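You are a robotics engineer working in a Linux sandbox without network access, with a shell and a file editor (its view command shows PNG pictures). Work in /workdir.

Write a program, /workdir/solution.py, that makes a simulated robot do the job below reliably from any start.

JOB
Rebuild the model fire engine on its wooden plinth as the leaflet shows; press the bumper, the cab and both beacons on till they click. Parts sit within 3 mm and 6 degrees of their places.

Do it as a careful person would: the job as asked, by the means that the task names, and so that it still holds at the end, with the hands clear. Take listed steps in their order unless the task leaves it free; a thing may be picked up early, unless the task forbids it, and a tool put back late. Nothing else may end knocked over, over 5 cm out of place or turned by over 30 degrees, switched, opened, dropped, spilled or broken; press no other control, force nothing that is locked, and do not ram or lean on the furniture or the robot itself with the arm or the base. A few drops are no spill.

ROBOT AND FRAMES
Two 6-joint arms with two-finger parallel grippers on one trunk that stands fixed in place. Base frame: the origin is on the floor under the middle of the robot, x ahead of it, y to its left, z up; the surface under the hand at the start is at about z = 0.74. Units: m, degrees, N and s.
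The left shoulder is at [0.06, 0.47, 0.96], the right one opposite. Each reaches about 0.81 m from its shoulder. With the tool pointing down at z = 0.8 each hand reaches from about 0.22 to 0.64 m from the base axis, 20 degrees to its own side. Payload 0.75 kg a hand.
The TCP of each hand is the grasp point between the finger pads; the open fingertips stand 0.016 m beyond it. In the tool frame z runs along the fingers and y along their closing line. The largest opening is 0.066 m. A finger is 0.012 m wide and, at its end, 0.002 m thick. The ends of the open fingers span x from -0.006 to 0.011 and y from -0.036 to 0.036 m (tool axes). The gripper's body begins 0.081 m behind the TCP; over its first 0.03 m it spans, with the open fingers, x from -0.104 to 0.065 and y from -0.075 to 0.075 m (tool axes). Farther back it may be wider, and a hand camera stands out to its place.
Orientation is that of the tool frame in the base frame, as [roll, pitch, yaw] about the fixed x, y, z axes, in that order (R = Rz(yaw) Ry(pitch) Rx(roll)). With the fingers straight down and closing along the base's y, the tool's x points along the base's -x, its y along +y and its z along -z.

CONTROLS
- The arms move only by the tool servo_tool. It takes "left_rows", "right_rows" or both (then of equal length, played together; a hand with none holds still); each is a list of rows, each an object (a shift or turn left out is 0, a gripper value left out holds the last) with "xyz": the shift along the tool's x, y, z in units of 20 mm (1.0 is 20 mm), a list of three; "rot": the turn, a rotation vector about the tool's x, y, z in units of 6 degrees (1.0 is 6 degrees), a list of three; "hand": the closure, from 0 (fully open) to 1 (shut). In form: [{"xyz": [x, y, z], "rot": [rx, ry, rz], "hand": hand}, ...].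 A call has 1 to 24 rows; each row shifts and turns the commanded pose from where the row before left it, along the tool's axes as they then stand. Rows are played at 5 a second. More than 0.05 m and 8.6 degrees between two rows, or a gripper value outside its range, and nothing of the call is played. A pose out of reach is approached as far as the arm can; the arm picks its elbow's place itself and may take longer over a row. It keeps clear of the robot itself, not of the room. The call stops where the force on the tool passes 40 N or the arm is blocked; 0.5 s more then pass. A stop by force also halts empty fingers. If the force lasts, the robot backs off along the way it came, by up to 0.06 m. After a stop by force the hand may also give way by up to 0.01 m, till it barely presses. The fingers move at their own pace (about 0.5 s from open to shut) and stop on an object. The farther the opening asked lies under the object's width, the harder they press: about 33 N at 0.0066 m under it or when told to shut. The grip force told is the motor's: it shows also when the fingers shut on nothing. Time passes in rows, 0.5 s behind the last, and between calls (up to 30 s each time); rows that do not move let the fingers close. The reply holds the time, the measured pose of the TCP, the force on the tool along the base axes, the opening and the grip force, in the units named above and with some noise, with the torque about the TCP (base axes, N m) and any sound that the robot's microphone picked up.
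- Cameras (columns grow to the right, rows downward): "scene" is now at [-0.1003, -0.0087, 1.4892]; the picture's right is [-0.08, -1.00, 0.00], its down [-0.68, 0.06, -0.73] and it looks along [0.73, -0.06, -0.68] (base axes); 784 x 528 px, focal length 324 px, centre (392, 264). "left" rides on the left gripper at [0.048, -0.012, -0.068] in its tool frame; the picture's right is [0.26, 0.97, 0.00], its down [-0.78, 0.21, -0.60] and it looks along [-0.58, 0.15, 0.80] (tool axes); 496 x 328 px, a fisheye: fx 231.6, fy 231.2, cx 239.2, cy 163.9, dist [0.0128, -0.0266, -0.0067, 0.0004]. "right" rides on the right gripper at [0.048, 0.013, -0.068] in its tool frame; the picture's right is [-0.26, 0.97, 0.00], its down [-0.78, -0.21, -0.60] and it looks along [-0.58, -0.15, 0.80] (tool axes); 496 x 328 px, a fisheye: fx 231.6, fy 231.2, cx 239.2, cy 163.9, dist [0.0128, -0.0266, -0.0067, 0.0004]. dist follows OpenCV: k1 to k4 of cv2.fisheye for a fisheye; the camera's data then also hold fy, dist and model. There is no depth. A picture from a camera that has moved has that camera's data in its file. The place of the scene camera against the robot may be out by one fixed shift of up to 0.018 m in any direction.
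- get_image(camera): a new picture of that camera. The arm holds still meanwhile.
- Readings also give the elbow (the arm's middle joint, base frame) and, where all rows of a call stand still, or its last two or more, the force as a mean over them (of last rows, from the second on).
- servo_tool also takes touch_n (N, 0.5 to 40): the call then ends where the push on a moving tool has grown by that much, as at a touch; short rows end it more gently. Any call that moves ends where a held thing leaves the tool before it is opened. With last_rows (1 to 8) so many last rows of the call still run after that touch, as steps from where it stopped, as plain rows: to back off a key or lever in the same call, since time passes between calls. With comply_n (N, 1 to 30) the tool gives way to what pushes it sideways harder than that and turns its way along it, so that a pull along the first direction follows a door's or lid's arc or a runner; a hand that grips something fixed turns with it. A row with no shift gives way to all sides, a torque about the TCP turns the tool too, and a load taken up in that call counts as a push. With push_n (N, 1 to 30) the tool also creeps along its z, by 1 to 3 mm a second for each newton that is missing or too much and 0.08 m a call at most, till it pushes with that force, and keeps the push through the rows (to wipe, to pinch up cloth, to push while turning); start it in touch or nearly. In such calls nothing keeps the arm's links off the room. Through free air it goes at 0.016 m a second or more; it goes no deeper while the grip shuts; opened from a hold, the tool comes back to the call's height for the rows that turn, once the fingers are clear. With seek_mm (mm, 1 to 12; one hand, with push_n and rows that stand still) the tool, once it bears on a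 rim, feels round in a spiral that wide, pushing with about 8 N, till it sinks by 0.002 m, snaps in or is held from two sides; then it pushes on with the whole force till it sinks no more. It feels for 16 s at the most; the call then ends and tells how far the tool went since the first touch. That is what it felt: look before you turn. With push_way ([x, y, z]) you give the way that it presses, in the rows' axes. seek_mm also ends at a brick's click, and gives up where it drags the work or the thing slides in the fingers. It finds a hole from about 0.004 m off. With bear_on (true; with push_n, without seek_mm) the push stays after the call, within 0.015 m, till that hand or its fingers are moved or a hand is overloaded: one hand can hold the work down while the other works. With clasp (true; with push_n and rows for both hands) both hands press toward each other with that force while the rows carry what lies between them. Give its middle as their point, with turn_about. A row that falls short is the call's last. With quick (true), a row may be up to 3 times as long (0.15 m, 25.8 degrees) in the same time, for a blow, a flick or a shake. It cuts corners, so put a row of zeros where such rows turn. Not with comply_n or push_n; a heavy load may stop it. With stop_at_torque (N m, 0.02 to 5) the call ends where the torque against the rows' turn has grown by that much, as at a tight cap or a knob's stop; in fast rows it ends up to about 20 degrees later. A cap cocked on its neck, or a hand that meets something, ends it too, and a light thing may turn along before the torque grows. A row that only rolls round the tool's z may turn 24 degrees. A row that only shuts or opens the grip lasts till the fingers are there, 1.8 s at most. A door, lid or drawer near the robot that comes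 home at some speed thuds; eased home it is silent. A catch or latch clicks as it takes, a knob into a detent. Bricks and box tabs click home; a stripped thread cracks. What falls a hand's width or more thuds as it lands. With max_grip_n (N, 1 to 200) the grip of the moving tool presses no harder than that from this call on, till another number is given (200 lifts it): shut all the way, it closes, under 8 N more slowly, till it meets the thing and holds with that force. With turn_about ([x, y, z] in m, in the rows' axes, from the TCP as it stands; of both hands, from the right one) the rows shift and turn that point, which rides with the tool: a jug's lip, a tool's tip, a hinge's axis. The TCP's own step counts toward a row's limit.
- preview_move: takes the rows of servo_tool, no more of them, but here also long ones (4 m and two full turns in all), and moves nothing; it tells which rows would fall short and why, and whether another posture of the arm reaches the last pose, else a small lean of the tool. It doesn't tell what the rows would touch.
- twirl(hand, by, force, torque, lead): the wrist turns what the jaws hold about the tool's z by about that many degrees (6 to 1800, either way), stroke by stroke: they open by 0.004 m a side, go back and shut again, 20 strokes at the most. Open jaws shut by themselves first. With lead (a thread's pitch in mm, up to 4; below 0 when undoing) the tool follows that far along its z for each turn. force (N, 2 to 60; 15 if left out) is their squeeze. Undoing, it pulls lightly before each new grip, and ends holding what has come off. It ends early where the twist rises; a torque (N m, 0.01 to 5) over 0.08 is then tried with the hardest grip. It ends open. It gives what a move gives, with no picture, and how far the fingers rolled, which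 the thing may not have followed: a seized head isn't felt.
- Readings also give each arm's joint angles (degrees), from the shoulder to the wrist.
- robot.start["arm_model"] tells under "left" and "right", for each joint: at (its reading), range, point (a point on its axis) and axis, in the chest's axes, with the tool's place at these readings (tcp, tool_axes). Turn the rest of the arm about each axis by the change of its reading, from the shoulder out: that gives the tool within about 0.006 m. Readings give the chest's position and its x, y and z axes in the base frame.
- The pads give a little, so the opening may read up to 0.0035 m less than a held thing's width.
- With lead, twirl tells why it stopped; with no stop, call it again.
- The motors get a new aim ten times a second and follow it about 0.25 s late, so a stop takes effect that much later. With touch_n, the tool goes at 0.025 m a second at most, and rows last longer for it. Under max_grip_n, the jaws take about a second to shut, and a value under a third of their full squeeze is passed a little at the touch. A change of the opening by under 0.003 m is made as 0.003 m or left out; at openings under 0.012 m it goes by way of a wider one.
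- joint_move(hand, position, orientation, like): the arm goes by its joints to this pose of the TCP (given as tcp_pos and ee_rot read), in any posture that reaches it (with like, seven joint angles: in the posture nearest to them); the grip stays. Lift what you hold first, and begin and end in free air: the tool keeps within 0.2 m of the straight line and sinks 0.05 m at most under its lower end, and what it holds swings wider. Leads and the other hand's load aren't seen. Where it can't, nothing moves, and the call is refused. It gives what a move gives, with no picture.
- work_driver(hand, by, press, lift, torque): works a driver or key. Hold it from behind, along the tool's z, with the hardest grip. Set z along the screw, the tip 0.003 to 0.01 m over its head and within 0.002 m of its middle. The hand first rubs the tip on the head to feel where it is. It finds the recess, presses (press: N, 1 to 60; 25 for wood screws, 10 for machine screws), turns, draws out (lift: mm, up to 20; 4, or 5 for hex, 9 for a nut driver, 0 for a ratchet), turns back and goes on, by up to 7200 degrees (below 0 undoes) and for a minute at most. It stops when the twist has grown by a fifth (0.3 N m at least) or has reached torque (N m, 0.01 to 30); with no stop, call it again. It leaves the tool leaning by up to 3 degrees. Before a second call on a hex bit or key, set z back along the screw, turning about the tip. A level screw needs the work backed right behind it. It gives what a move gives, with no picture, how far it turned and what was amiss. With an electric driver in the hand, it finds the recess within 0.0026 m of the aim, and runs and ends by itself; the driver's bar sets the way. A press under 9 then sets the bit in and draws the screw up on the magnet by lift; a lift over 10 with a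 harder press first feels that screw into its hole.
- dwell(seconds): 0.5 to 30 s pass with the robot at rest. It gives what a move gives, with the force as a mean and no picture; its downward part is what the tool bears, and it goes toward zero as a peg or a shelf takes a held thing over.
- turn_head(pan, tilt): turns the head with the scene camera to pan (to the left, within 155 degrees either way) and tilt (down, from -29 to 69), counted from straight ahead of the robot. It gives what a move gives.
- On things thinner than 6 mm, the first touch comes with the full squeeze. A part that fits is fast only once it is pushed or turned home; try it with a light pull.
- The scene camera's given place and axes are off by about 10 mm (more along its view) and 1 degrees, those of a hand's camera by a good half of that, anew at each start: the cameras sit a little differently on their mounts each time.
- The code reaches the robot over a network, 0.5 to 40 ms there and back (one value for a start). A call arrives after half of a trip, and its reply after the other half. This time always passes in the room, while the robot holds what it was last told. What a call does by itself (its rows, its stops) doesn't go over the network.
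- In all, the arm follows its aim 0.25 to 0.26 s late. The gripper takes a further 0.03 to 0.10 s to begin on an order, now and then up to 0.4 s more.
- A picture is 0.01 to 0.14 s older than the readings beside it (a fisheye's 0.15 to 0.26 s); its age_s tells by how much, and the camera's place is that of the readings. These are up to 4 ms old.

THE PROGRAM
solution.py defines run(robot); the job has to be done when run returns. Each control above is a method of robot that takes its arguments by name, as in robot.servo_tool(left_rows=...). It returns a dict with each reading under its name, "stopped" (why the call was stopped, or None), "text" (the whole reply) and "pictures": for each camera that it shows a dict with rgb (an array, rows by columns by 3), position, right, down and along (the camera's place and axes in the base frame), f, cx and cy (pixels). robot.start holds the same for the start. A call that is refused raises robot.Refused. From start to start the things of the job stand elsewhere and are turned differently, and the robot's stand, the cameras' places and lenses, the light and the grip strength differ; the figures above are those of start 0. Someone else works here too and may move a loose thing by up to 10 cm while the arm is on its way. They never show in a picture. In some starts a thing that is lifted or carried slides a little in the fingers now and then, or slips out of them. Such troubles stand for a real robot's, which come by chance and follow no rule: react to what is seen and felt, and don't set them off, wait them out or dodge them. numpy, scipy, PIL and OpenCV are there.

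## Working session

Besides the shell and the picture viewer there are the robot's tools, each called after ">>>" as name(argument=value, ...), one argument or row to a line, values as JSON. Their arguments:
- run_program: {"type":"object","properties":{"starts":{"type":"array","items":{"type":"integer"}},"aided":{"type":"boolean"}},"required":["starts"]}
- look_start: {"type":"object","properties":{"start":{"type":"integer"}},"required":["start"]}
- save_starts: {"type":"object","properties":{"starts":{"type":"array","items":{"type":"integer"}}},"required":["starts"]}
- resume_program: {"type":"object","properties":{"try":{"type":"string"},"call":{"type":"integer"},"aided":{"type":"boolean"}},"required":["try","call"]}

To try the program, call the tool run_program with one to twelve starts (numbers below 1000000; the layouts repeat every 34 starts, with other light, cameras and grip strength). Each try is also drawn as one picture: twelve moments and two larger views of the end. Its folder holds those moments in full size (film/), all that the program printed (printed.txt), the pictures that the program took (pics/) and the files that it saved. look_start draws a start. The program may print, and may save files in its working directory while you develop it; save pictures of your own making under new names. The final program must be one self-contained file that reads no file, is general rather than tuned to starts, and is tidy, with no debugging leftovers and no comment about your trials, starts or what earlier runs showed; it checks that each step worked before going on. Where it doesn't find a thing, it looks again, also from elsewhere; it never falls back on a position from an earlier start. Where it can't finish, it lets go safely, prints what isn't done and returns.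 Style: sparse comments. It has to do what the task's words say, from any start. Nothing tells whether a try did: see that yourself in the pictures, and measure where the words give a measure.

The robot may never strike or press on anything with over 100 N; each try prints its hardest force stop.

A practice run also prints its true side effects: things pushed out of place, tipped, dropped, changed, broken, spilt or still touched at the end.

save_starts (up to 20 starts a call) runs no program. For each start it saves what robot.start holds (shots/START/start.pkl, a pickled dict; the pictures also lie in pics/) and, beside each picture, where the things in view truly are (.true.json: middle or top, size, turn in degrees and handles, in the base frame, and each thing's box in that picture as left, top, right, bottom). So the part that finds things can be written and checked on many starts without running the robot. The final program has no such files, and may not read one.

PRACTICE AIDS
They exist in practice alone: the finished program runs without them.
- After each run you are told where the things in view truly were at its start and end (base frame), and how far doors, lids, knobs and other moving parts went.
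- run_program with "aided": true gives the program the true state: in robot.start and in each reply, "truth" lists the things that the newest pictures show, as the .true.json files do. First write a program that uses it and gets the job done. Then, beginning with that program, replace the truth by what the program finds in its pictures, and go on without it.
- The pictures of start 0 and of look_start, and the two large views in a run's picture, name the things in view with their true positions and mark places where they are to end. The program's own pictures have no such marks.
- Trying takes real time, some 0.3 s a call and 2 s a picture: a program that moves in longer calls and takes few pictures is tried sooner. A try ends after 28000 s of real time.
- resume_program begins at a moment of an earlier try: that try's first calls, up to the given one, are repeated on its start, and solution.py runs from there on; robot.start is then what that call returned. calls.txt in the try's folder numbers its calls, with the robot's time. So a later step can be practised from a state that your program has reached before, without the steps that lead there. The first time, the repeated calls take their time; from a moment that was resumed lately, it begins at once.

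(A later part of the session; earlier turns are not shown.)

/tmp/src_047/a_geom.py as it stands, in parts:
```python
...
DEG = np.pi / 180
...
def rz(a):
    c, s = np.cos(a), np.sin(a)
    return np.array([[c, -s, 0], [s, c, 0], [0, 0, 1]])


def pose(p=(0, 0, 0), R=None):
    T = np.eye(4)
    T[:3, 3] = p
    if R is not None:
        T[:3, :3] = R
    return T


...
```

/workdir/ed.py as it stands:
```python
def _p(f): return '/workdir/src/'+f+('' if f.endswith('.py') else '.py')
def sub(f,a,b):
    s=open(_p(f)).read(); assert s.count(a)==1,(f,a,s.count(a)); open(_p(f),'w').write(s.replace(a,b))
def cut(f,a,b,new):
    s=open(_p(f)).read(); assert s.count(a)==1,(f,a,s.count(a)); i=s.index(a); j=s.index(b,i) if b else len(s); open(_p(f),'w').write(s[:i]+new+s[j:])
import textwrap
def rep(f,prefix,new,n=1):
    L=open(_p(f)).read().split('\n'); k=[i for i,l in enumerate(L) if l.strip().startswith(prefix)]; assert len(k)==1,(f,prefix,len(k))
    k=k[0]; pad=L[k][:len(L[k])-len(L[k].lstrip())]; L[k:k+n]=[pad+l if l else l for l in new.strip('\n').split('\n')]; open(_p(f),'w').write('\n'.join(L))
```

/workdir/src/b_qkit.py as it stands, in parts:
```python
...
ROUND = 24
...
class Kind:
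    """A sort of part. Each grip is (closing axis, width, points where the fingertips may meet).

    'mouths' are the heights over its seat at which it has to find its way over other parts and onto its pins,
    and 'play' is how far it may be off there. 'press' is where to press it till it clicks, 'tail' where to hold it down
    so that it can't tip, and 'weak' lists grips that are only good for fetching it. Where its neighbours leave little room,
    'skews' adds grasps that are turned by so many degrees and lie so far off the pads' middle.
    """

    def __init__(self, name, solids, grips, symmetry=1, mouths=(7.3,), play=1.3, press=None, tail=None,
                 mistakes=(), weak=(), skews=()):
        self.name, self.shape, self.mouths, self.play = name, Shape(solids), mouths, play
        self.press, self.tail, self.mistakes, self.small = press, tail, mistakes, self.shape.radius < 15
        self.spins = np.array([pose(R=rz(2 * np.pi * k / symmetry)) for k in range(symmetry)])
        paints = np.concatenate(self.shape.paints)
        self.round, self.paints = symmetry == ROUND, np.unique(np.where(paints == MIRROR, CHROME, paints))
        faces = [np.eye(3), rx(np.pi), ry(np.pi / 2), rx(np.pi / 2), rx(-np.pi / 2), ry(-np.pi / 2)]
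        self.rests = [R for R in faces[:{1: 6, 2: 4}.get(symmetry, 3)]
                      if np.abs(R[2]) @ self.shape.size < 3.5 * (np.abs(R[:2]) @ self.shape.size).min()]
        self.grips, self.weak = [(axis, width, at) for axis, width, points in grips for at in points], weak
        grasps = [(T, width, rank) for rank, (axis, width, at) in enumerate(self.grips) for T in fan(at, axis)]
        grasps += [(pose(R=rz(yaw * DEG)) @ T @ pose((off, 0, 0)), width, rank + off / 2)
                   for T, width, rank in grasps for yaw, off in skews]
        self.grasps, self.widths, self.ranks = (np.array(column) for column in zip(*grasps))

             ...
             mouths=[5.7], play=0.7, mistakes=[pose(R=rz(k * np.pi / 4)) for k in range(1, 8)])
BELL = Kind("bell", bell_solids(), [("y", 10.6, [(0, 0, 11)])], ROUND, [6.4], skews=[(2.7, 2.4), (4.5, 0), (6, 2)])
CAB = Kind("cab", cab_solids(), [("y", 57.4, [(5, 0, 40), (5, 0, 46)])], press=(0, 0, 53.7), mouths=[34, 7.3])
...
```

```bash
cd /workdir && cat src/g_scene.py
```

```text
# What is known of the table

class Thing:
    def __init__(self, shape, T, kind=None):
        self.shape, self.T, self.kind = shape, T, kind
        self.pictures, self.merit, self.lead, self.fallen = [], 2.0, 1.0, False

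    @property
    def centre(self):
        return apply(self.T, self.shape.middle)

    @property
    def doubtful(self):
        return self.merit < 1.2 or self.lead < 0.15

    def gone(self, pic):
        """Whether the picture shows the bare table where it is thought to lie."""
        if apply(self.T, self.shape.corners)[:, 2].min() > 3 or sharpness(pic, self.centre) < 0.25:
            return False
        evidence = evidence_at(pic, apply(self.T, self.shape.aspect(self.T, pic.T[:3, 3], 200)[0]), ANY)
        return (evidence < -0.5).sum() > max(0.25 * len(evidence), 0.45 * np.count_nonzero(evidence))

    @property
    def length(self):
        """The direction of its longer side, or nothing for a round thing."""
        return self.T[:3, self.shape.size[:2].argmax()] * (np.ptp(self.shape.size[:2]) > 1)


class Scene:
    def __init__(self):
        self.board = Thing(Shape([block(MAT, *BOARD, (TABLE, 0))], 2), pose())
        self.things, self.hazards, self.midline, self.floor = [self.board], [], 0.0, TABLE

    @contextlib.contextmanager
    def sharing(self, things):
        """Counts these things in for a while."""
        self.things += things
        try:
            yield
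        finally:
            self.things = [thing for thing in self.things if thing not in things]

    def gap(self, shape, T, skip=(), within=12.0):
        """How far the shape at T is from the table and all on it, told up to 'within'."""
        best = min(apply(T, shape.corners)[:, 2].min() - self.floor, within)
        centre = apply(T, shape.middle)
        for thing in self.things + self.hazards:
            if thing not in skip and np.linalg.norm(thing.centre - centre) < thing.shape.radius + shape.radius + best:
                best = min(best, gap_between(shape, T, thing.shape, thing.T, within))
        return best

    def sunk(self, shape, T):
        """How deep the edges of the shape at T reach into the table or anything on it."""
        edges = apply(T, shape.probes)
        gaps = [thing.shape.distance(apply(inv(thing.T), edges), 1).min() for thing in self.things]
        return -min(edges[:, 2].min() - TABLE, *gaps)

    def hand_gap(self, tool, opening, skip=(), within=12.0):
        fingers = min(self.gap(FINGER, T, skip, within) for T in finger_poses(tool, opening))
        return min(fingers, self.gap(BODY, tool, skip, within + 4) - 4)

    def blocks(self, eye, target):
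        """Whether anything but what lies at the target stands in the line of sight."""
        end = target + 12 * unit(eye - target)
        return any(thing.shape.hides(apply(inv(thing.T), eye), apply(inv(thing.T), [end]))[0]
                   for thing in self.things[1:] if np.linalg.norm(thing.centre - target) > 5)

    def screens(self, thing, eye):
        """The things that may stand between the eye and this one."""
        sight, out = thing.centre - eye, []
        for other in self.things[1:]:
            t = np.clip((other.centre - eye) @ sight / (sight @ sight), 0, 1)
            aside = np.linalg.norm(eye + t * sight - other.centre)
            if other is not thing and aside < other.shape.radius + thing.shape.radius:
                out.append((other.shape, other.T))
        return out

    def hidden(self, thing, pic):
        """Where in the picture other things stand before this one."""
        mask, eye = pic.covered(thing.shape.solids, thing.T), pic.T[:3, 3]
        rays = pic.ray(pic.pixels[mask]) @ pic.T[:3, :3].T
        own, *others = (shape.cast(apply(inv(T), eye), rays @ T[:3, :3])[0]
                        for shape, T in [(thing.shape, thing.T), *self.screens(thing, eye)])
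        mask[mask] = np.isfinite(own) & (np.min([own, *others], 0) < own - 1)
        return grown(mask, 3)

    def fit(self, thing, pictures, prior, **options):
        views = [(pic, np.eye(4), self.screens(thing, pic.T[:3, 3])) for pic in pictures]
        return fit_shape(thing.shape, thing.T, views, prior, **options)

    def refit(self, thing, pictures, prior, reaches=(3, 2), stride=2.5):
        """Moves the thing to its best fit, also trying from places beside it. Gives the share of its outline met."""
        T, _, share = self.fit(thing, pictures, prior, reaches=reaches)
        for _ in range(3):
            tries = []
            for axis, sign in itertools.product(np.argsort(np.abs(T[2, :3]))[:2], (1, -1)):
                thing.T = T @ pose(sign * stride * np.eye(3)[axis])
                for reach in ((4, 3), (2,)):
                    thing.T, _, met = self.fit(thing, pictures, prior, reaches=reach)
                tries.append((met, thing.T))
            met, best = max(tries, key=lambda pair: pair[0])
            if met < max(np.clip(0.8, share + 0.07, share + 0.25), 0.45):
                break
            share, T = met, best
        thing.T = T
        return share

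    def unexplained(self, pic, skip=()):
        """The picture without the things that are known."""
        free = pic.free
        for thing in self.things[1:]:
            if thing not in skip:
                free = free & ~grown(pic.covered(thing.shape.solids, thing.T), 4 if thing.kind else 9)
        view = pic.seen_from(pic.T, free)
        view.whole = pic
        return view

    def view_of(self, thing, pic):
        return (self.against if thing.fallen else self.unexplained)(pic, [thing])

    def likeness(self, thing, pic):
        """How well a picture bears out that the thing lies where it is thought to."""
        (score,), (area,) = colour_score(thing.shape, [thing.T], [self.view_of(thing, pic)])
        return score / max(area, 1) + self.fit(thing, [pic], spread(0.01, 0.01), reaches=(2,))[2]

    def cast(self, eye, rays, things):
        """Depth and paint where these rays meet these things, each given as (shape, pose), or else the table."""
        depths, paints = np.full(len(rays), np.inf), np.full(len(rays), TOP)
        for shape, T in things:
            depth, paint, normal = shape.cast(apply(inv(T), eye), rays @ T[:3, :3])
            paint = shining(paint, normal, rays @ T[:3, :3], T[2, :3])
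            depths, paints = np.minimum(depth, depths), np.where(depth < depths, paint, paints)
        return depths, paints

    def top(self, spot):
        """The highest point of what stands at this spot."""
        depths, _ = self.cast(spot + UP * 300, -UP[None], [(thing.shape, thing.T) for thing in self.things])
        return spot + UP * (300 - depths[0])

    def against(self, pic, skip=()):
        """The picture with the depth of what is known, and evidence that tells each paint from the one expected."""
        view = self.unexplained(pic, [thing for thing in self.things if thing.kind])
        view.depth, expected = np.zeros(pic.free.shape, np.float32), np.full(pic.free.shape, TOP)
        rays = pic.ray(pic.pixels[view.free]) @ pic.T[:3, :3].T
        known = [(thing.shape, thing.T) for thing in self.things if thing not in skip]
        view.depth[view.free], expected[view.free] = self.cast(pic.T[:3, 3], rays, known)
        colour = (tints(pic) - pic.mat).astype(np.float32)
        logs = np.log([likelihood(paint, colour) + 0.3 for paint in LOOKS])
        usual = np.max([np.where(grown((expected == paint) | (expected == MIRROR), 2), logs[paint], -9)
                        for paint in LOOKS], 0)
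        view.evidence = np.tanh((np.dstack([*logs[:ANY], logs[:ANY].max(0)]) - usual[..., None]) / 3)
        return view

    def favours(self, pic, thing, A, B=None):
        """From -1 to 1, how much better the picture's colours suit the thing at A than at B, or than its absence."""
        places = [T for T in (A, B) if T is not None]
        cover = np.any([pic.covered(thing.shape.solids, T) for T in places], 0) & pic.free
        uv, eye = pic.pixels[cover][thinned(cover.sum(), 1500)], pic.T[:3, 3]
        rays = pic.ray(uv) @ pic.T[:3, :3].T
        others = [(other.shape, other.T) for other in self.things if other is not thing]
        a, b = (self.cast(eye, rays, others + [(thing.shape, T)] * (T is not None))[1] for T in (A, B))
        i = np.flatnonzero((a != b) & (np.minimum(a, b) >= 0))
        colour = sample(tints(pic), uv) - pic.mat
        logs = np.log([likelihood(paint, colour) + 0.3 for paint in LOOKS])
        return np.tanh((logs[a[i], i] - logs[b[i], i]) / 3).sum() / (len(i) + 10)

    def unseen(self, pictures, weights):
        """Where to look next: at what lies unexplained, else at the table that has been seen least."""
        cells, evidence, seen = plan_view([self.unexplained(pic) for pic in pictures])
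        need = weights(cells[..., :2]) * (np.maximum(1 - seen / 0.4, 0) + 60 * (evidence > 0.25))
        for thing in self.things[1:]:
            need *= thing.shape.distance(apply(inv(thing.T), cells.reshape(-1, 3)), 9).reshape(need.shape) > 8
        need = blur(need, 30 / CELL)
        return cells.reshape(-1, 3)[need.argmax()]

    def weigh(self, kind, peaks, views):
        """A loose part fitted from each of these poses, and from those that it is easily taken for."""
        pictures, fits = [view.whole for view in views], []
        starts = [climb(kind.shape, resting(kind.shape, T), views) for T in peaks]
        starts += [T @ mistake for T in [T for T in starts if T[2, 2] > 0.9][:1] for mistake in kind.mistakes]
        for T in starts:
            fit = Thing(kind.shape, None, kind)
            for reaches in ((5, 3), (3, 2)):
                fit.T = resting(kind.shape, T)
                T, _, fit.share = self.fit(fit, pictures, rest_prior(fit, 3, 8), reaches=reaches)
            (fit.score,), (fit.area,) = colour_score(kind.shape, [T], views)
            fit.T, fit.pictures, fit.red = T, pictures, red_match(kind.shape, T, views)
            fits.append(fit)
        return fits

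    def explain(self, kinds, cells, views):
        """The best fit of each kind that may be what lies on these cells."""
        centre, size, _ = cv2.minAreaRect(cells[:, :2].astype(np.float32))
        views = best_views(views, cells[thinned(len(cells), 50)], 4 + (max(size) > 150) * 2)
        hues = sum(np.maximum(evidence_at(pic, cells[:, None], np.arange(ANY)), 0).sum(0) for pic in views)
        peaks = {}
        for kind in kinds:
            length = kind.shape.size.max()
            if 0.3 * max(size) < length < 2.2 * max(size) + 10 and hues[kind.paints].max() > 0.5 * hues.max():
                peaks[kind] = search(kind, views, np.array(centre), min(8 + abs(max(size) - length) / 2, 60))
        least = max([0.62 * found[0][0] for found in peaks.values()] + [10])
        fits = [self.weigh(kind, [T for score, T in found[:16] if score > least], views)
                for kind, found in peaks.items()]
        return [champion(some, max(fit.area for fit in sum(fits, []))) for some in fits if some]

    def missing(self, kinds):
        return list((Counter(kinds) - Counter(thing.kind for thing in self.things)).elements())

    def detect(self, kinds, pictures, least):
        """Finds the missing parts of these kinds among what lies unexplained in the pictures, and adds them."""
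        kinds, found, known = self.missing(kinds), [], {}
        views = [self.unexplained(pic) for pic in pictures if kinds]
        while kinds and views:
            patches = blobs(views)
            worth, fits = np.zeros((len(patches), len(kinds))), {}
            for i, cells in enumerate(patches):
                key = (*np.rint(cells.mean(0) / 2), len(cells) // 8)
                if key not in known:
                    known[key] = self.explain(set(kinds), cells, views)
                for fit, (j, kind) in itertools.product(known[key], enumerate(kinds)):
                    if fit.kind is kind and fit.merit > least and self.gap(fit.shape, fit.T, within=1) > -6:
                        worth[i, j], fits[i, j] = (fit.merit - 0.6) * fit.score ** 0.15, fit
            chosen = [fits[pair] for pair in zip(*linear_sum_assignment(-worth)) if pair in fits]
            if not chosen:
                break
            bar = min(max(fit.merit for fit in chosen) - 0.15, 1.25)
            for fit in sorted(chosen, key=lambda fit: -fit.score):
                gaps = (gap_between(fit.shape, fit.T, other.shape, other.T, 1) for other in found)
                if fit.merit >= bar and all(gap > -2 for gap in gaps):
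                    self.things.append(fit)
                    found.append(fit)
                    kinds.remove(fit.kind)
                    for view in views:
                        view.free = view.free & ~grown(view.covered(fit.shape.solids, fit.T), 4)
                elif fit.merit >= bar:
                    fit.merit = 0
        return found


def champion(fits, area):
    """The best of a part's fits to a patch of this area. Its lead tells by how much it beats those in other poses."""
    most, ratings = max(fit.score for fit in fits), {}
    for fit in fits:
        outline = fit.share - 0.07 * (fit.T[2, 2] < 0.7) - 0.03 * (fit.T[2, 2] < -0.7)
        fit.merit = fit.score / max(area, 1) + outline
        ratings[fit] = fit.score / max(fit.area, most, 1) + outline + 0.6 * fit.red
    best = max(fits, key=ratings.get)
    best.lead = min((ratings[best] - ratings[fit] for fit in fits if fit.kind.differ(fit.T, best.T)), default=1)
    return best


def resting(shape, T):
    """The pose in which a thing with T's lower face lies there: flat, or across the board's edge."""
    R, centre = tilt_to(T[:3, :3] @ upper_side(T)) @ T[:3, :3], apply(T, shape.middle)
    beyond = np.abs(centre[:2]) - BOARD
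    tips = [np.eye(3)]
    if abs(beyond.max()) < shape.radius:
        away = unit(np.maximum(beyond, 0) if beyond.min() > 0 else np.eye(2)[beyond.argmax()]) * np.sign(centre[:2])
        length = R[:2, (shape.size * np.linalg.norm(R[:2], axis=0)).argmax()]
        tips += [turn(np.cross(UP, [*way, 0]) * a * DEG)
                 for way in (away, length * np.sign(length @ away)) for a in range(1, 30)]
    points = (shape.probes - shape.middle) @ np.swapaxes(np.array(tips) @ R, 1, 2)
    out = (np.abs(points[..., :2] + centre[:2]) - BOARD).max(2)
    heights = (np.clip(-8 * out, TABLE, 0) - points[..., 2]).max(1)
    k = np.argmin(heights + (np.arange(len(tips)) > 0) * (1.5 if beyond.max() < -1 else 0.02))
    return pose([*centre[:2], heights[k]], tips[k] @ R) @ pose(-shape.middle)


def rest_prior(thing, shift, angle):
    """How a thing at rest can be off: freely along the table, hardly at all in height and tilt."""
    beyond = (np.abs(thing.centre[:2]) - BOARD).max()
    if thing.fallen or np.abs(thing.T[2, :3]).max() < 0.9998 or abs(beyond) < 4:
        return spread(np.array([shift, shift, 1.0]), np.array([2.5, 2.5, angle]))
    return spread(np.array([shift, shift, 0.1]), np.array([0.1, 0.1, angle]))


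def gap_between(a, A, b, B, within):
    relative = inv(B) @ A
    return min(b.distance(apply(relative, a.probes), within).min(),
               a.distance(apply(inv(relative), b.probes), within).min())


def find_board(pic):
    """The board's pose in the base frame, roughly, from the head's picture."""
    step, top = 4.0, 748.0
    x, y = np.meshgrid(np.arange(-100, 1000, step), np.arange(-800, 800, step))
    bright = blur(pic.rgb, 1.0).sum(2) > 1.5 * np.median(pic.rgb.sum(2)[pic.green]) if pic.green.any() else pic.green
    merit = np.where(pic.green, 1, np.where(bright, -0.7, 0)).astype(np.float32) * pic.free
    found = []
    for yaw in np.arange(-20, 20.1, 0.5) * DEG:
        cells = sample(merit, pic.project(np.stack([x, y, np.full_like(x, top)], 2) @ rz(yaw).T))
        cover = cv2.blur(cells, tuple(int(n) for n in 2 * BOARD / step), borderType=cv2.BORDER_CONSTANT)
        best = cover > cover.max() - 0.002
        found.append((cover.max(), pose(rz(yaw) @ [x[best].mean(), y[best].mean(), top], rz(yaw))))
    cover, T = max(found, key=lambda pair: pair[0])
    return T if cover > 0.35 else None


def fit_board(pic, T):
    """Refines the board's pose by its outline, allowing for the play of the head camera's mount."""
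    lever = np.eye(6)
    lever[:3, 3:] = np.cross(np.eye(3), T[:3, 3] - pic.T[:3, 3]).T
    lying = spread(np.array([40, 40, 0.1]), np.array([0.01, 0.01, 5]))
    prior = np.linalg.inv(lever @ np.linalg.inv(spread(12, 1.2)) @ lever.T + np.linalg.inv(lying))
    return fit_shape(Scene().board.shape, T, [(pic, np.eye(4), [])], prior, (10, 7, 5, 3, 2, 2), most=500)[0]


def find_easel(pic):
    """The pose of the leaflet's stand, by its print."""
    grey = np.log(pic.rgb.sum(2) + 30)
    printed = np.minimum(blur(np.abs(blur(grey, 0.6) - blur(grey, 2)), 2) / 0.025, 1)
    v, u = (a.ravel() for a in np.meshgrid(np.linspace(-0.09, 1.09, 14), np.linspace(-1.14, 1.14, 20)))
    weights = np.where((np.abs(u) < 1) & (np.abs(v - 0.5) < 0.5), 1, np.where(v > 0, -2, -0.5))
    sheet = np.c_[v * SHEET[0], u * SHEET[1], v * SHEET[2]]
    feet = np.array(list(itertools.product(np.arange(170, 420, 6), np.arange(-250, 250, 6), [TABLE])))
    found = []
    for yaw in np.arange(-24, 25, 3) * DEG:
        scores = sample(printed, pic.project(sheet @ rz(yaw).T + feet[:, None])) @ weights
        found.append((scores.max(), pose(feet[scores.argmax()], rz(yaw))))
    return max(found, key=lambda pair: pair[0])[1]
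```

```bash
cd /workdir && cat src/h_arm.py
```

```text
# Moving an arm

OPEN = 66.0
LOWEST, HIGHEST = np.array([[-100, -95, 29, -160, 18, -165], [100, 68.5, 170, 160, 120, 165]]) * DEG
BIG = np.array([False, True, True, False, False, False])
STIFFNESS = 7 / DEG  # of the big joints, in N m


class Trouble(Exception):
    """Something didn't go as planned."""


class Defeat(Exception):
    """The job can't be finished."""


def sag(q):
    return (np.array([0, 1.3 * gravity_load(q)[1], 0.65, 0, 0, 0])) * DEG


def stiction(q):
    return np.array([0.17, 0.2 + 0.65 * abs(gravity_load(q)[1]), 0.3, 0.2, 0.2, 0.2]) * DEG


class Arm:
    """One arm. Its poses are the gripper's true ones in the world frame."""

    def __init__(self, robot, side, world_from_base, scene):
        self.robot, self.side, self.scene = robot, side, scene
        self.outward = 1 if side == "left" else -1
        self.shoulder = np.array([60, 470 * self.outward, 960.0])
        self.home = inverse(self.shoulder, pose((290, 480 * self.outward, 990), ry(np.pi)))[0]
        self.sounds = ""
        self.read(robot.start)
        self.mount = inv(self.reading) @ Picture(robot.start["pictures"][side]).told
        self.cal = Calibration(self.shoulder, self.mount, world_from_base)
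        self.trim, self.told, self.highest = np.zeros(6), None, HIGHEST
        self.load, self.finger_margin, self.parked, self.mats = None, None, False, []

    def read(self, reply):
        turned = Rotation.from_euler("xyz", reply[self.side + "_ee_rot"], degrees=True).as_matrix()
        self.reading = pose(1000 * np.array(reply[self.side + "_tcp_pos"]), turned)
        self.q = inverse(self.shoulder, self.reading)[0]
        self.width = 1000 * reply[self.side + "_gripper_width"]
        self.reply = reply
        self.sounds += reply.get("heard") or ""

    @property
    def tool(self):
        return self.tool_at(self.q)

    def tool_at(self, q):
        return self.cal.camera(q) @ inv(self.mount)

    @property
    def clicked(self):
        return self.sounds.endswith("snap")

    @property
    def hand(self):
        """The gripper as things that are in the other arm's way."""
        return [Thing(BODY, self.tool)] + [Thing(FINGER, T) for T in finger_poses(self.tool, self.width)]

    def levers(self, q, point):
        """How a point of the tool moves with each joint."""
        here = apply(self.tool_at(q), point)
        return np.array([apply(self.tool_at(q + d), point) - here for d in np.eye(6) * 1e-4]).T * 1e4

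    def joints(self, tool):
        return self.cal.joints(tool @ self.mount)

    def strain(self, tools, upright=1.0):
        """How awkward these tool poses are; infinite where out of reach."""
        q, span = self.cal.true_joints(tools @ self.mount)
        q = q - self.cal.x[:6]
        lean = np.arccos(np.clip(-tools[..., 2, 2], -1, 1))
        cost = (upright * (lean / (30 * DEG)) ** 2 + (np.maximum(span - 540, 0) / 35) ** 2
                + 0.3 * (q[..., 5] / np.pi) ** 2
                + (np.maximum(np.maximum(LOWEST - q, q - HIGHEST) / (15 * DEG) + 1, 0) ** 2).sum(-1))
        return np.where(((q > LOWEST) & (q < self.highest)).all(-1), cost, np.inf)

    def stretch(self):
        """Gives up the shoulder's reserve."""
        self.highest = HIGHEST + np.eye(6)[1] * 1.3 * DEG

    def jump(self, q):
        """Goes by the joints to these readings; this also makes the commanded pose known."""
        self.told = forward(self.shoulder, q - sag(q))
        angles = Rotation.from_matrix(self.told[:3, :3]).as_euler("xyz", degrees=True)
        try:
            self.read(self.robot.joint_move(hand=self.side, position=(self.told[:3, 3] / 1000).tolist(),
                                            orientation=angles.tolist()))
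        except self.robot.Refused:
            self.told = forward(self.shoulder, self.q - sag(self.q))

    def play(self, commands, **options):
        """Commands these joint angles in turn. False if the robot stopped short."""
        rows = []
        for q in commands:
            goal = forward(self.shoulder, np.clip(q, LOWEST - 7 * DEG, HIGHEST + 4 * DEG))
            whole = offset(goal, self.told)
            count = int(max(np.linalg.norm(whole[:3]) / 48, np.linalg.norm(whole[3:]) / (8.3 * DEG))) + 1
            for _ in range(count):
                step = whole.reshape(2, 3) @ self.told[:3, :3] / count
                rows.append({"xyz": (step[0] / 20).tolist(), "rot": (step[1] / (6 * DEG)).tolist()})
                self.told = nudge(self.told, whole / count)
        return all(self.send(rows[i:i + 24], **options) for i in range(0, len(rows), 24))

    def send(self, rows, **options):
        self.read(self.robot.servo_tool(**{self.side + "_rows": rows}, **options))
        if self.reply["stopped"]:
            self.told = self.reading
            if self.load:
                reply = self.robot.servo_tool(**{self.side + "_rows": [{"hand": 1}]})
                self.read(reply | {"stopped": self.reply["stopped"]})
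        if self.load and self.width < 1.2:
            raise Trouble("the %s slipped out" % self.load.thing.kind.name)
        return not self.reply["stopped"]

    def grip(self, opening, **options):
        return self.send([{"hand": 1 - opening / OPEN}, {}], **options)

    def glide(self, corners, pace=35.0, rest=1):
        """Runs through these poses on straight legs, easing into each."""
        commands, start, q0 = [], self.tool, self.q
        for corner in corners:
            q1 = self.joints(corner)
            length = np.linalg.norm((corner - start)[:3, 3])
            count = int(1.3 * max(length / pace, np.abs(q1 - q0).max() / (8 * DEG))) + 1
            for u in np.arange(1, count + 1) / count:
                q = self.joints(self.between(start, corner, 0.5 * u + 0.25 * (1 - np.cos(np.pi * u))))
                commands.append(q - sag(q) + self.trim + np.clip((q1 - q0) / DEG, -1, 1) * stiction(q))
            start, q0 = corner, q1
        going = self.play(commands + commands[-1:] * rest)
        lag = self.q - sag(self.q) - inverse(self.shoulder, self.told)[0]
        if going and (np.abs(lag) > stiction(self.q) + 1.2 * DEG).any() and self.room(self.tool) > 8:
            self.trim[:] = 0
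            self.jump(self.q)
        return going

    def between(self, a, b, u):
        q = self.joints(a) * (1 - u) + self.joints(b) * u
        return pose(a[:3, 3] * (1 - u) + b[:3, 3] * u, self.tool_at(q)[:3, :3])

    def room(self, tool):
        skip = [self.load.thing] if self.load else []
        gap = self.scene.hand_gap(tool, self.width, skip, 20)
        return min(gap, self.scene.gap(self.load.thing.shape, tool @ self.load.place, skip, 20)) if self.load else gap

    def clear(self, a, b, margin):
        swing = np.abs(self.joints(b) - self.joints(a)).max()
        count = int(max(np.linalg.norm((b - a)[:3, 3]) / 15, swing / (7 * DEG))) + 2
        return all(self.room(self.between(a, b, u)) > margin for u in np.linspace(0, 1, count))

    def route(self, start, goal):
        """Up, across at the lowest height that is free, and down."""
        least = 90 if np.linalg.norm((goal - start)[:2, 3]) > 60 and not self.load else 0
        for margin, height in itertools.product((16, 7), max(start[2, 3], goal[2, 3], least) + np.arange(0, 180, 20)):
            a, b = raised(start, height - start[2, 3]), raised(goal, height - goal[2, 3])
            if self.clear(a, b, margin) and all(self.clear(low, high, min(self.room(low) - 2, 4))
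                                                for low, high in ((start, a), (goal, b))):
                return [a, b, goal]
        return None

    def travel(self, goal):
        start = self.tool
        corners = self.route(start, goal)
        if corners is None:
            hub = pose((-60, 250 * self.outward, 200), ry(np.pi))
            legs = self.route(start, hub), self.route(hub, goal)
            if None in legs:
                raise Trouble("no free way for the %s hand" % self.side)
            corners = legs[0] + legs[1]
        corners = [c for c, last in zip(corners, [start] + corners) if np.abs(c - last).max() > 1e-3] or [goal]
        self.parked = False
        if not self.glide(corners):
            raise Trouble("the %s arm was stopped on its way" % self.side)

    def step(self, goal, point=PAD, learn=True):
        """One small move toward the goal against the joints' friction. The big joints make up for the wrist."""
        q = self.joints(goal)
        moves = np.abs(q - self.q) > np.array([0, 0, 0, 0.3, 0.3, 0.25]) * DEG
        q = np.where(moves, q, self.q)
        J = self.levers(q, point)[:, :3]
        q[:3] += np.linalg.solve(J, apply(goal, point) - apply(self.tool_at(q), point))
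        moves[:3] = np.abs(q - self.q)[:3] * np.linalg.norm(J, axis=0) > 0.25
        going = self.play([q - sag(q) + self.trim + moves * np.sign(q - self.q) * stiction(q)])
        if learn:
            self.trim = np.clip(self.trim + moves * np.clip(0.6 * (q - self.q), -0.3 * DEG, 0.3 * DEG), -DEG, DEG)
        return going

    def relax(self, weight=0.0):
        """Takes the strain off the joints, but for a downward push of so many newtons."""
        lead = -weight * BIG * self.levers(self.q, PAD)[2] / 1000 / STIFFNESS
        return self.play([self.q - sag(self.q) + self.trim + lead])

    def miss(self, goal, point=PAD):
        return apply(self.tool, point) - apply(goal, point)

    def settle(self, goal, point=PAD, within=0.6, tries=10):
        for _ in range(tries):
            miss = self.miss(goal, point)
            askew = np.linalg.norm(offset(self.tool, goal)[3:])
            if np.hypot(*miss[:2]) < within and abs(miss[2]) < 1.5 * within and askew < 0.7 * DEG:
                return True
            self.step(goal, point)
        return False

    def lower(self, goal, point, within):
        """Leans down a little till the point is at the goal's height."""
        for dz in (0, -1, -2, -3):
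            if self.miss(goal, point)[2] > within:
                self.step(raised(goal, dz), point, learn=False)

    def thread(self, goal, point, mouth, floor):
        """Lowers a point gently through a narrow place so high over its goal, to 'floor' or till it is held up.

        Till it is through it keeps to its arc round the shoulder, so that it doesn't matter when that joint slips.
        """
        arc = self.levers(self.q, point)[:, 1]
        arc, dz, waits = arc / arc[2] - UP, mouth + 2, 0
        for _ in range(60):
            miss = self.miss(goal, point)
            height, askew = miss[2], np.linalg.norm(offset(self.tool, goal)[3:]) / DEG
            aside = np.hypot(*(miss - arc * (height - mouth))[:2])
            dz = min(dz, height) if height < mouth - 3 else dz
            poised = aside <= 0.4 and askew <= 0.7 and mouth + 0.5 < height < mouth + 3.2
            if dz == mouth + 2 and waits < 10 and not poised:
                waits += 1
            elif height < floor or dz < -2 or dz < min(height - 5.2, mouth - 3):
                break
            elif height > mouth - 0.5 and aside > 0.6 and waits < 15:
                waits, dz = waits + 1, max(dz, mouth + 0.5)
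            else:
                dz -= 1.5
            aim = pose(UP * dz + arc * (dz - mouth) * (height > mouth - 1.5)) @ goal
            self.step(aim, point, learn=dz > 1 and height < dz + 4.5)
            note("   down %.1f" % dz, self.miss(goal, point), offset(self.tool, goal)[3:] / DEG, self.reply[self.side + "_force"])
        return self.miss(goal, point)[2]

    def press(self, point, spot):
        """Bears down on the spot, harder and harder and rocking a little, till it clicks or the point slips off."""
        start, hold = self.q, np.zeros(6)
        rocking = np.array([(0, 0, 0, a, b, 0) for a, b in ((1, 0), (0, 1), (-1, 0), (0, -1), (0, 0))]) * 0.6 * DEG
        for force, sway in ((6, 0), (10, 0), (14, 0), (18, 0), (18, 1), (22, 0), (26, 0), (26, 1), (30, 0)):
            miss = apply(self.tool, point) - spot
            if self.clicked or miss[2] < -3 or np.hypot(*miss[:2]) > 3.2:
                break
            torques = -np.r_[1.2 * miss[:2], force] @ self.levers(self.q, point) / 1000
            lead = torques / STIFFNESS + np.sign(torques) * stiction(self.q)
            command = np.where(BIG, self.q + lead, start + hold) - sag(self.q)
            if not self.play(command + (rocking if sway else np.zeros((2, 6)))):
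                break
            hold += np.clip(start - self.q, -DEG, DEG)
            note("   press", force, sway, (self.q - start) / DEG, apply(self.tool, point) - spot, self.reply[self.side + "_force"], self.sounds)
        self.relax(6)

    def vantage(self, target, distance, wish):
        """The cost and pose of the best free view of the target. wish(headings, tilts) rates the ways to look."""
        ways = np.array(list(itertools.product(np.arange(0, 360, 10) * DEG, np.arange(0, 56, 7) * DEG, (1, 1.2, 1.45))))
        tools = np.array([pose(target, rz(heading) @ ry(np.pi - tilt)) @ pose((0, 0, -distance * farther), ry(36 * DEG))
                          for heading, tilt, farther in ways]) @ pose(-self.mount[:3, 3])
        costs = wish(ways[:, 0], ways[:, 1]) + 6 * (ways[:, 2] - 1) + self.strain(tools, 0.1)

        def check(i):
            free = self.room(tools[i]) > 14 and not self.scene.blocks(apply(tools[i], self.mount[:3, 3]), target)
            return 0 if free else np.inf, tools[i]

        return (cheapest(costs, check, 400) or (None, np.inf, None))[1:]

    def look(self):
        self.read(self.robot.dwell(seconds=0.5))
        pic = Picture(self.robot.get_image(camera=self.side)["pictures"][self.side])
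        sight = sight_grid(pic, self.cal.camera(self.q), self.cal.doubt(self.q))
        if sight:
            self.cal.learn(self.q, *sight)
        pic.T, pic.opening = self.cal.camera(self.q), self.width
        pic.sure, pic.sightings = bool(sight), self.cal.sightings
        if self.finger_margin:
            self.mask_fingers(pic)
        return pic

    def appraise(self, *pictures):
        """Works out what in these pictures isn't the bare table, by the mat's colour in this camera."""
        for pic in pictures:
            mat = grown(pic.green, -3) & pic.free
            if mat.sum() > 3000:
                self.mats.append(np.median(tints(pic)[mat], 0))
        for pic in pictures:
            pic.mat = np.median(self.mats, 0)
            pic.evidence = paint_evidence(pic)
        return pictures[-1]

    def mask_fingers(self, pic):
        for T in finger_poses(pic.T @ inv(self.mount), pic.opening):
            pic.free = (pic.free & ~grown(pic.covered(FINGERTIP.solids, T), self.finger_margin)
                        & ~grown(pic.covered(KNUCKLE, T), 2 * self.finger_margin))

    def fit_fingers(self, pictures):
        """Finds how the camera sits against the fingers."""
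        guess = inv(nudge(self.cal.mount, self.cal.x[12:18]))
        views = []
        for pic in pictures:
            tips = pic.seen_from(np.eye(4))
            for place in finger_poses(np.eye(4), pic.opening):
                cut = [(BLACK, block(BLACK, 25, (-10, 25), (-22, 30))[1])]
                views.append((tips.seen_from(np.eye(4), pic.frame & tips.covered(cut, guess @ place)), place, []))
        tool, _, share = fit_shape(FINGERTIP, guess, views, spread(2.5, 2.5), (14, 10, 7, 5, 3, 2, 2))
        self.mount, self.finger_margin = inv(tool), 3
        return share
```

```bash
cd /workdir && cat src/k_look.py; cat dev.py
```

```text
# Looking round

# Views of the left half of the table: the spot looked at, the distance, the heading and the tilt.
SURVEY = [(-120, 370, 215, 0, 10), (40, 400, 215, 20, 15), (250, 400, 230, 0, 42), (270, 270, 240, -20, 45),
          (130, 300, 200, -30, 25), (90, 90, 260, -45, 25), (-60, 10, 230, -70, 35), (-110, 170, 200, -100, 10),
          (20, 210, 200, -60, 15), (-20, 300, 190, -40, 30)]
TALLEST = 62.0


class Bench:
    """The two arms and what they have seen."""

    def __init__(self, robot):
        self.robot, self.scene = robot, Scene()
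        self.arms = [Arm(robot, side, pose(), self.scene) for side in ("left", "right")]
        self.built, self.jostled, self.clues, self.examined = {}, set(), [], []

    @property
    def loose(self):
        placed = [*self.built.values(), *(arm.load.thing for arm in self.arms if arm.load)]
        return [thing for thing in self.scene.things if thing.kind and thing not in placed]

    def lose(self, thing, near):
        self.scene.things.remove(thing)
        self.clues.append(np.r_[near[:2], 0])

    def look(self, arm, but=None):
        """A new picture. Parts that it shows to have left their places are forgotten."""
        pic = arm.appraise(arm.look())
        for thing in self.loose:
            if thing is not but and thing.gone(pic):
                note("   GONE", thing.kind.name, thing.centre, pic.n)
                self.lose(thing, thing.centre)
        return pic

    def note_strays(self, pic, near):
        """Takes anything unknown on the board near this spot for a clue, once."""
        for cells in blobs([self.scene.unexplained(pic)]):
            cells = cells[cells[:, 2] > 0]
            if len(cells) > 40 and np.linalg.norm(cells - near, axis=1).min() < 110 and all(
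                    np.linalg.norm(cells - spot, axis=1).min() > 10 for spot in self.examined):
                note("   STRAY", cells.mean(0), len(cells), pic.n)
                self.examined.append(cells[len(cells) // 2])
                self.clues.append(self.examined[-1])

    def get_bearings(self):
        """Takes the arms out of the head's view, and finds the board and what stands round it."""
        for arm in self.arms:
            arm.jump(inverse(arm.shoulder, raised(arm.reading, max(1000 - arm.reading[2, 3], 5)))[0])
            count = int(np.linalg.norm(offset(forward(arm.shoulder, arm.home), arm.reading)[:3]) / 30) + 2
            arm.parked = arm.play(np.linspace(arm.q, arm.home, count) - sag(arm.home))
        for pan, tilt in ((-4, 52), (10, 45), (-20, 45), (0, 62)):
            self.robot.turn_head(pan=pan, tilt=tilt)
            self.robot.dwell(seconds=0.5)
            self.overview = Picture(self.robot.get_image(camera="scene")["pictures"]["scene"])
            board = find_board(self.overview)
            if board is not None:
                break
        else:
            raise Defeat("the work board isn't in sight")
        self.overview.T = inv(fit_board(self.overview, board)) @ self.overview.told
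        self.easel, self.foot = Thing(EASEL, find_easel(self.overview)), Thing(FOOT, None)
        self.scene.things += [self.easel, Thing(WALL, pose()), self.foot]
        self.stand_at(inv(board))

    def stand_at(self, base):
        """Takes this for the robot's pose in the world; an arm that has seen the board knows better."""
        self.foot.T, self.scene.midline = base, base[1, 3]
        for arm in self.arms:
            if not arm.cal.sightings:
                arm.cal = Calibration(arm.shoulder, arm.mount, base)

    def park(self, but=None):
        for arm in self.arms:
            if arm is not but and not arm.parked:
                arm.travel(arm.tool_at(arm.home))
                arm.parked = True

    def survey(self):
        """Pictures of the whole table. They also tell how each arm truly stands and where its fingers are."""
        everything, self.scene.floor = [], TALLEST
        for arm in self.arms:
            self.park(but=arm)
            arm.grip(OPEN)
            pictures = []
            for x, y, distance, heading, tilt in SURVEY:
                _, tool = arm.vantage(np.array([x, arm.outward * y, 0]), distance, lambda headings, tilts: (
                    wrap(headings - arm.outward * heading * DEG) / 0.5) ** 2 + ((tilts - tilt * DEG) / 0.2) ** 2)
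                if tool is not None and arm.route(arm.tool, tool):
                    arm.travel(tool)
                    pictures.append(arm.look())
            if arm.cal.sightings < 3:
                raise Defeat("the %s camera can't make out the board" % arm.side)
            if not everything:
                self.stand_at(arm.cal.base)
            arm.grip(20)
            arm.fit_fingers(pictures[-4:] + [arm.look()])
            arm.grip(OPEN)
            pictures = [pic for pic in pictures if pic.sure or pic.sightings >= 3]
            for pic in pictures:
                arm.mask_fingers(pic)
            arm.appraise(*pictures)
            everything += pictures
        self.scene.floor = TABLE
        prior = spread(np.array([15, 15, 0.1]), np.array([0.1, 0.1, 4]))
        self.easel.T = self.scene.fit(self.easel, everything + [self.overview], prior, reaches=(9, 7, 5, 3, 2))[0]
        return everything

    def view(self, target, distance, tilt, earlier=(), wary=False, across=(0, 0, 0)):
        """A new picture of the target, across this direction and unlike the earlier ones; None if no hand gets there.

        A wary hand keeps high enough to pass over parts that haven't been found.
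        """
        def wish(headings, tilts):
            sight = np.c_[np.cos(headings) * np.sin(tilts), np.sin(headings) * np.sin(tilts), -np.cos(tilts)]
            return ((tilts - tilt * DEG) / 0.25) ** 2 + 12 * (sight @ across) ** 2 + sum(
                4 * np.exp(4 * (sight @ unit(target - pic.T[:3, 3]) - 1)) for pic in earlier)

        self.scene.floor = TALLEST if wary else TABLE
        if wary and self.built:
            top = max(apply(thing.T, thing.shape.corners)[:, 2].max() for thing in self.built.values())
            self.scene.hazards = [Thing(HEADROOM, raised(self.built["chassis"].T, top))]
        try:
            ways = [(*arm.vantage(target, distance, wish), arm) for arm in self.arms]
            _, tool, arm = min(ways, key=lambda way: way[0] + 2 * way[2].parked + 5 * bool(way[2].load))
            if tool is None:
                return None
            self.park(but=arm)
            arm.travel(tool)
        except Trouble:
            return None
        finally:
            self.scene.floor, self.scene.hazards = TABLE, []
        return self.look(arm)

    def salvage(self, kinds, along):
        """Looks from all round for parts that have fallen onto the model, this far along it."""
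        spot, pictures = self.scene.top(apply(self.built["chassis"].T, (along, 0, 0))), []
        for tilt in (10, 40, 40, 40):
            pictures += filter(None, [self.view(spot, 190, tilt, pictures, wary=True)])
        for kind in kinds if pictures else ():
            thing, closer = find_fallen(self.scene, kind, pictures, spot, 130), []
            note("   SALVAGE", kind.name, [p.n for p in pictures], thing and (thing.centre, thing.T[2, :3], thing.merit, thing.lead))
            if not thing or thing.merit < 0.5:
                continue
            with self.scene.sharing([thing]):
                distance = max(115, kind.shape.radius + 50)
                for tilt in (20, 45, 45, 45):
                    closer += filter(None, [self.view(thing.centre, distance, tilt, closer, across=thing.length / 2)])
            thing = find_fallen(self.scene, kind, pictures + closer, thing.centre, kind.shape.radius + 10)
            note("   SALVAGE closer", kind.name, [p.n for p in closer], thing and (thing.centre, thing.T[2, :3], thing.merit, thing.lead))
            if thing and thing.merit > 0.7:
                self.scene.things.append(thing)

    def find(self, kinds, pictures=()):
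        """Looks round, first where the clues lead, till a part of each of these kinds is made out beyond doubt."""
        looked = [spot for i, spot in enumerate(self.clues)
                  if all(np.linalg.norm(spot - other) > 80 for other in self.clues[:i])]
        pictures = [*pictures, *filter(None, [self.view(spot, 220, 15, wary=True) for spot in looked])]

        def weights(xy):
            def round_about(spot, radius):
                return np.exp(-((xy - spot[:2]) ** 2).sum(-1) / radius ** 2)

            weight = np.where((xy[..., 0] < 340) & (np.abs(xy[..., 1]) < 480), 1.0, 0.1)
            weight *= 0.02 + sum(round_about(spot, 140) for spot in self.clues)
            return weight * np.prod([1 - 0.9 * round_about(spot, 50) for spot in looked], 0)

        def sights(thing, distance=200, central=0.95):
            return [pic for pic in pictures if np.linalg.norm(pic.T[:3, 3] - thing.centre) < distance
                    and pic.shows(pic.project(thing.centre))
                    and pic.T[:3, 2] @ unit(thing.centre - pic.T[:3, 3]) > central]

        # Where along the model to look for what stays missing, by the turns that are left then.
        salvages = {14: -130, 12: 130, 10: 0} if self.built else {}
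        for x, y, _ in (apply(inv(self.built["chassis"].T), clue) for clue in self.clues):
            if abs(x) < 240 and abs(y) < 110:
                salvages[23] = np.clip(x, -150, 150)
        for turns_left in range(24, -1, -1):
            found = self.scene.detect(kinds, pictures, 0.8 if turns_left > 18 else 0.67)
            # A part that was moved between the pictures shows only in the latest ones.
            if not found and len(pictures) > 4 and (found := self.scene.detect(kinds, pictures[-4:], 1.1)):
                pictures = pictures[-4:]
            if turns_left in salvages and self.scene.missing(kinds):
                self.salvage(self.scene.missing(kinds), salvages[turns_left])
            doubtful = [thing for thing in found if len(sights(thing)) < 3 * thing.doubtful + (thing.lead < 0.08)
                        or len(sights(thing, 350, 0.7)) < 3]
            missing, sure = self.scene.missing(kinds), set(self.scene.things) - set(doubtful)
            note("find", len(pictures), "missing", [k.name for k in missing], [(t.kind.name, t.centre.round(), round(t.merit, 2), round(t.lead, 2)) for t in doubtful])
            if not turns_left or not missing and not doubtful:
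                break
            views = [self.view(thing.centre, max(125, thing.shape.radius + 70), 42, sights(thing), across=thing.length)
                     for thing in sorted(doubtful, key=lambda thing: thing.centre[1])]
            if missing:
                target = self.scene.unseen(pictures, weights)
                earlier = [pic for pic in pictures if pic.shows(pic.project(target))][-2:]
                views.append(self.view(target, 200, 15, earlier, wary=True))
                looked.append(target)
                note("   looked at", target)
            elif not any(views):
                break
            pictures = pictures[-34:] if sure <= set(self.scene.things) else []
            pictures += filter(None, views)
            self.scene.things = [thing for thing in self.scene.things if thing not in doubtful]
        self.clues = []
import os
os.environ['OPENBLAS_NUM_THREADS']='1'
import glob,pickle,sys,time,json
from util import montage,lastrun,loadlog
def note(*a): pass
for f in sorted(glob.glob('/workdir/src/[a-w]_*.py')): exec(compile(open(f).read(),f,'exec'))
np.set_printoptions(suppress=True,linewidth=200,precision=2)
SHO={'left':np.array([60,470,960.]),'right':np.array([60,-470,960.])}
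def readpose(r,h): return pose(1000*np.array(r[h+'_tcp_pos']),Rotation.from_euler('xyz',r[h+'_ee_rot'],degrees=True).as_matrix())
def fmt(x): return str(np.r_[x[:3],x[3:]/DEG].round(2))
KINDS={k.name:k for k in [CHASSIS]+[s[1] for s in STEPS]}
class Run:
    def __init__(s,d):
        s.d=d if os.path.isdir(d) else '/workdir/runs/'+d; D=pickle.load(open(s.d+'/log.pkl','rb')); s.log,s.extra=D['log'],D['extra']; s.shots={x['n']:x for x in D['shots']}
        s.data={p['n']:(c,p) for _,_,r in s.log for c,p in (r.get('pictures') or {}).items()}
        s.files=sorted((f for f in glob.glob(s.d+'/pics/*.png') if '/000_' not in f),key=lambda f:int(os.path.basename(f).split('_')[0]))
    def pic(s,n,mask=True):
        c,p=s.data[n]; pic=Picture(dict(p,rgb=cv2.imread(s.files[n-1])[:,:,::-1].copy())); pic.n=n
        if n in s.shots:
            x=s.shots[n]; pic.T=x['T']; pic.opening=x['opening']; pic.side=c
            pic.mount=[y for y in s.shots.values() if y['side']==c][-1]['mount']
            if mask:
                a=Arm.__new__(Arm); a.mount=pic.mount; a.finger_margin=3; a.mask_fingers(pic)
        return pic
    def show(s,n,sc=2,only=None):
        from mfit import wire
        pic=s.pic(n,False); x=s.shots.get(n); im=cv2.resize((255*np.clip(pic.rgb/255*1.15,0,1)**.7).astype(np.uint8),None,fx=sc,fy=sc,interpolation=cv2.INTER_CUBIC)
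        if not x or only==(): return im
        tool=pic.T@inv(pic.mount)
        for F in finger_poses(tool,x['opening']): im=wire(pic,FINGERTIP,F,sc,im=im,col=(255,0,255)) if np.linalg.det(F)>0 else wire(pic,Shape([(0,FINGER.solids[0][1]*[1,-1,1])]),F@np.diag([1,-1,1,1]),sc,im=im,col=(255,0,255))
        pic=s.pic(n)
        for k,T in x['things']:
            if x['load'] and k==x['load'][0] or only and k not in only: continue
            if apply(inv(pic.T),T[:3,3])[2]>-50: im=wire(pic,KINDS[k].shape,T,sc,im=im)
        if x['load']: im=wire(pic,KINDS[x['load'][0]].shape,tool@x['load'][1],sc,im=im,col=(255,255,0))
        return im
def appraised(r,ns):
    pics=[r.pic(n) for n in ns]
    for side in ('left','right'):
        a=Arm.__new__(Arm); a.mats=[]; some=[p for p in pics if p.side==side]
        if some: a.appraise(*some)
    return pics
def scene_at(r,n,skip=()):
    sc=Scene(); sc.things.append(Thing(EASEL,r.extra['easel']))
    sc.things+=[Thing(KINDS[k].shape,T,KINDS[k]) for k,T in r.shots[n]['things'] if k not in skip]; return sc
```

```bash
cd /workdir && cat > /tmp/e50.py <<'E'
from ed import *
sub('b_qkit.py','''    so that it can't tip, and 'weak' lists grips that are only good for fetching it. Where its neighbours leave little room,
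    'skews' adds grasps that are turned by so many degrees and lie so far off the pads' middle.
''','''    so that it can't tip, and 'weak' lists grips that are only good for fetching it. Where its neighbours leave little
    room, 'skews' adds grasps that are turned by so many degrees.
''')
sub('b_qkit.py','''        grasps += [(pose(R=rz(yaw * DEG)) @ T @ pose((off, 0, 0)), width, rank + off / 2)
                   for T, width, rank in grasps for yaw, off in skews]
''','''        grasps += [(pose(R=rz(yaw * DEG)) @ T, width, rank) for T, width, rank in grasps for yaw in skews]
''')
sub('b_qkit.py','''[("y", 10.6, [(0, 0, 11)])], ROUND, [6.4], skews=[(2.7, 2.4), (4.5, 0), (6, 2)])''','''[("y", 10.6, [(0, 0, 9.5)])], ROUND, [6.4], skews=(2.5, 5))''')
E
./py /tmp/e50.py && time ./py plans.py /tmp/p.pkl bell
```

```text
bell 0 l 2.8 312 2.0 3.5 15 0 9.5 4| 1 l 15.4 437 0.5 2.7 38 0 9.5 5| 2 l 2.4 252 2.0 3.5 15 0 9.5 4| 3 l 1.1 181 3.0 3.4 7 0 9.5 4| 4 l 8.4 496 1.0 2.9 30 0 9.5 6| 5 r 0.0 13 2.9 3.6 0 0 9.5 1| 6 l 2.4 252 2.0 3.5 15 0 9.5 4| 7 l 2.3 284 2.0 3.5 15 0 9.5 6| 8 l 2.6 308 2.0 3.5 15 0 9.5 5| 9 l 12.0 321 1.3 3.4 30 0 9.5 5| 10 l 2.3 308 2.0 3.5 15 0 9.5 4| 11 l 5.1 388 1.4 3.5 22 0 9.5 6| 12 l 1.4 185 3.0 3.4 7 0 9.5 3| 13 l 2.2 246 2.0 3.5 15 0 9.5 4| 14 l 1.8 214 2.0 3.5 15 0 9.5 4| 15 l 1.4 170 2.0 3.5 15 0 9.5 4| 16 l 2.7 288 2.0 3.5 15 0 9.5 5| 17 l 2.2 200 2.0 3.5 15 0 9.5 4| 18 l 2.1 288 2.0 3.5 15 0 9.5 4| 19 l 1.4 193 3.0 3.4 8 0 9.5 3| 20 l 1.8 212 2.0 3.5 15 0 9.5 4| 21 l 2.3 272 2.0 3.5 15 0 9.5 4| 22 l 2.1 216 2.0 3.5 15 0 9.5 4| 23 l 18.6 526 -0.0 2.1 30 0 9.5 8| 24 l 2.4 280 2.0 3.5 15 0 9.5 7| 25 lr 9.4 656 1.0 2.9 30 0 9.5 12| 26 l 1.4 189 3.0 3.4 7 0 9.5 6| 27 rl 2.4 424 2.0 3.5 15 0 9.5 9| 28 r 19.1 617 -0.1 2.2 45 0 9.5 5| 29 l 2.4 254 2.0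 3.5 15 0 9.5 4| 30 l 2.4 250 2.0 3.5 15 0 9.5 4| 31 rl 2.4 376 2.0 3.5 15 0 9.5 8| 32 l 2.5 256 2.0 3.5 15 0 9.5 4| 33 l 2.4 278 2.0 3.5 15 0 9.5 4
real	1m26.851s
user	2m48.633s
sys	0m0.559s
```

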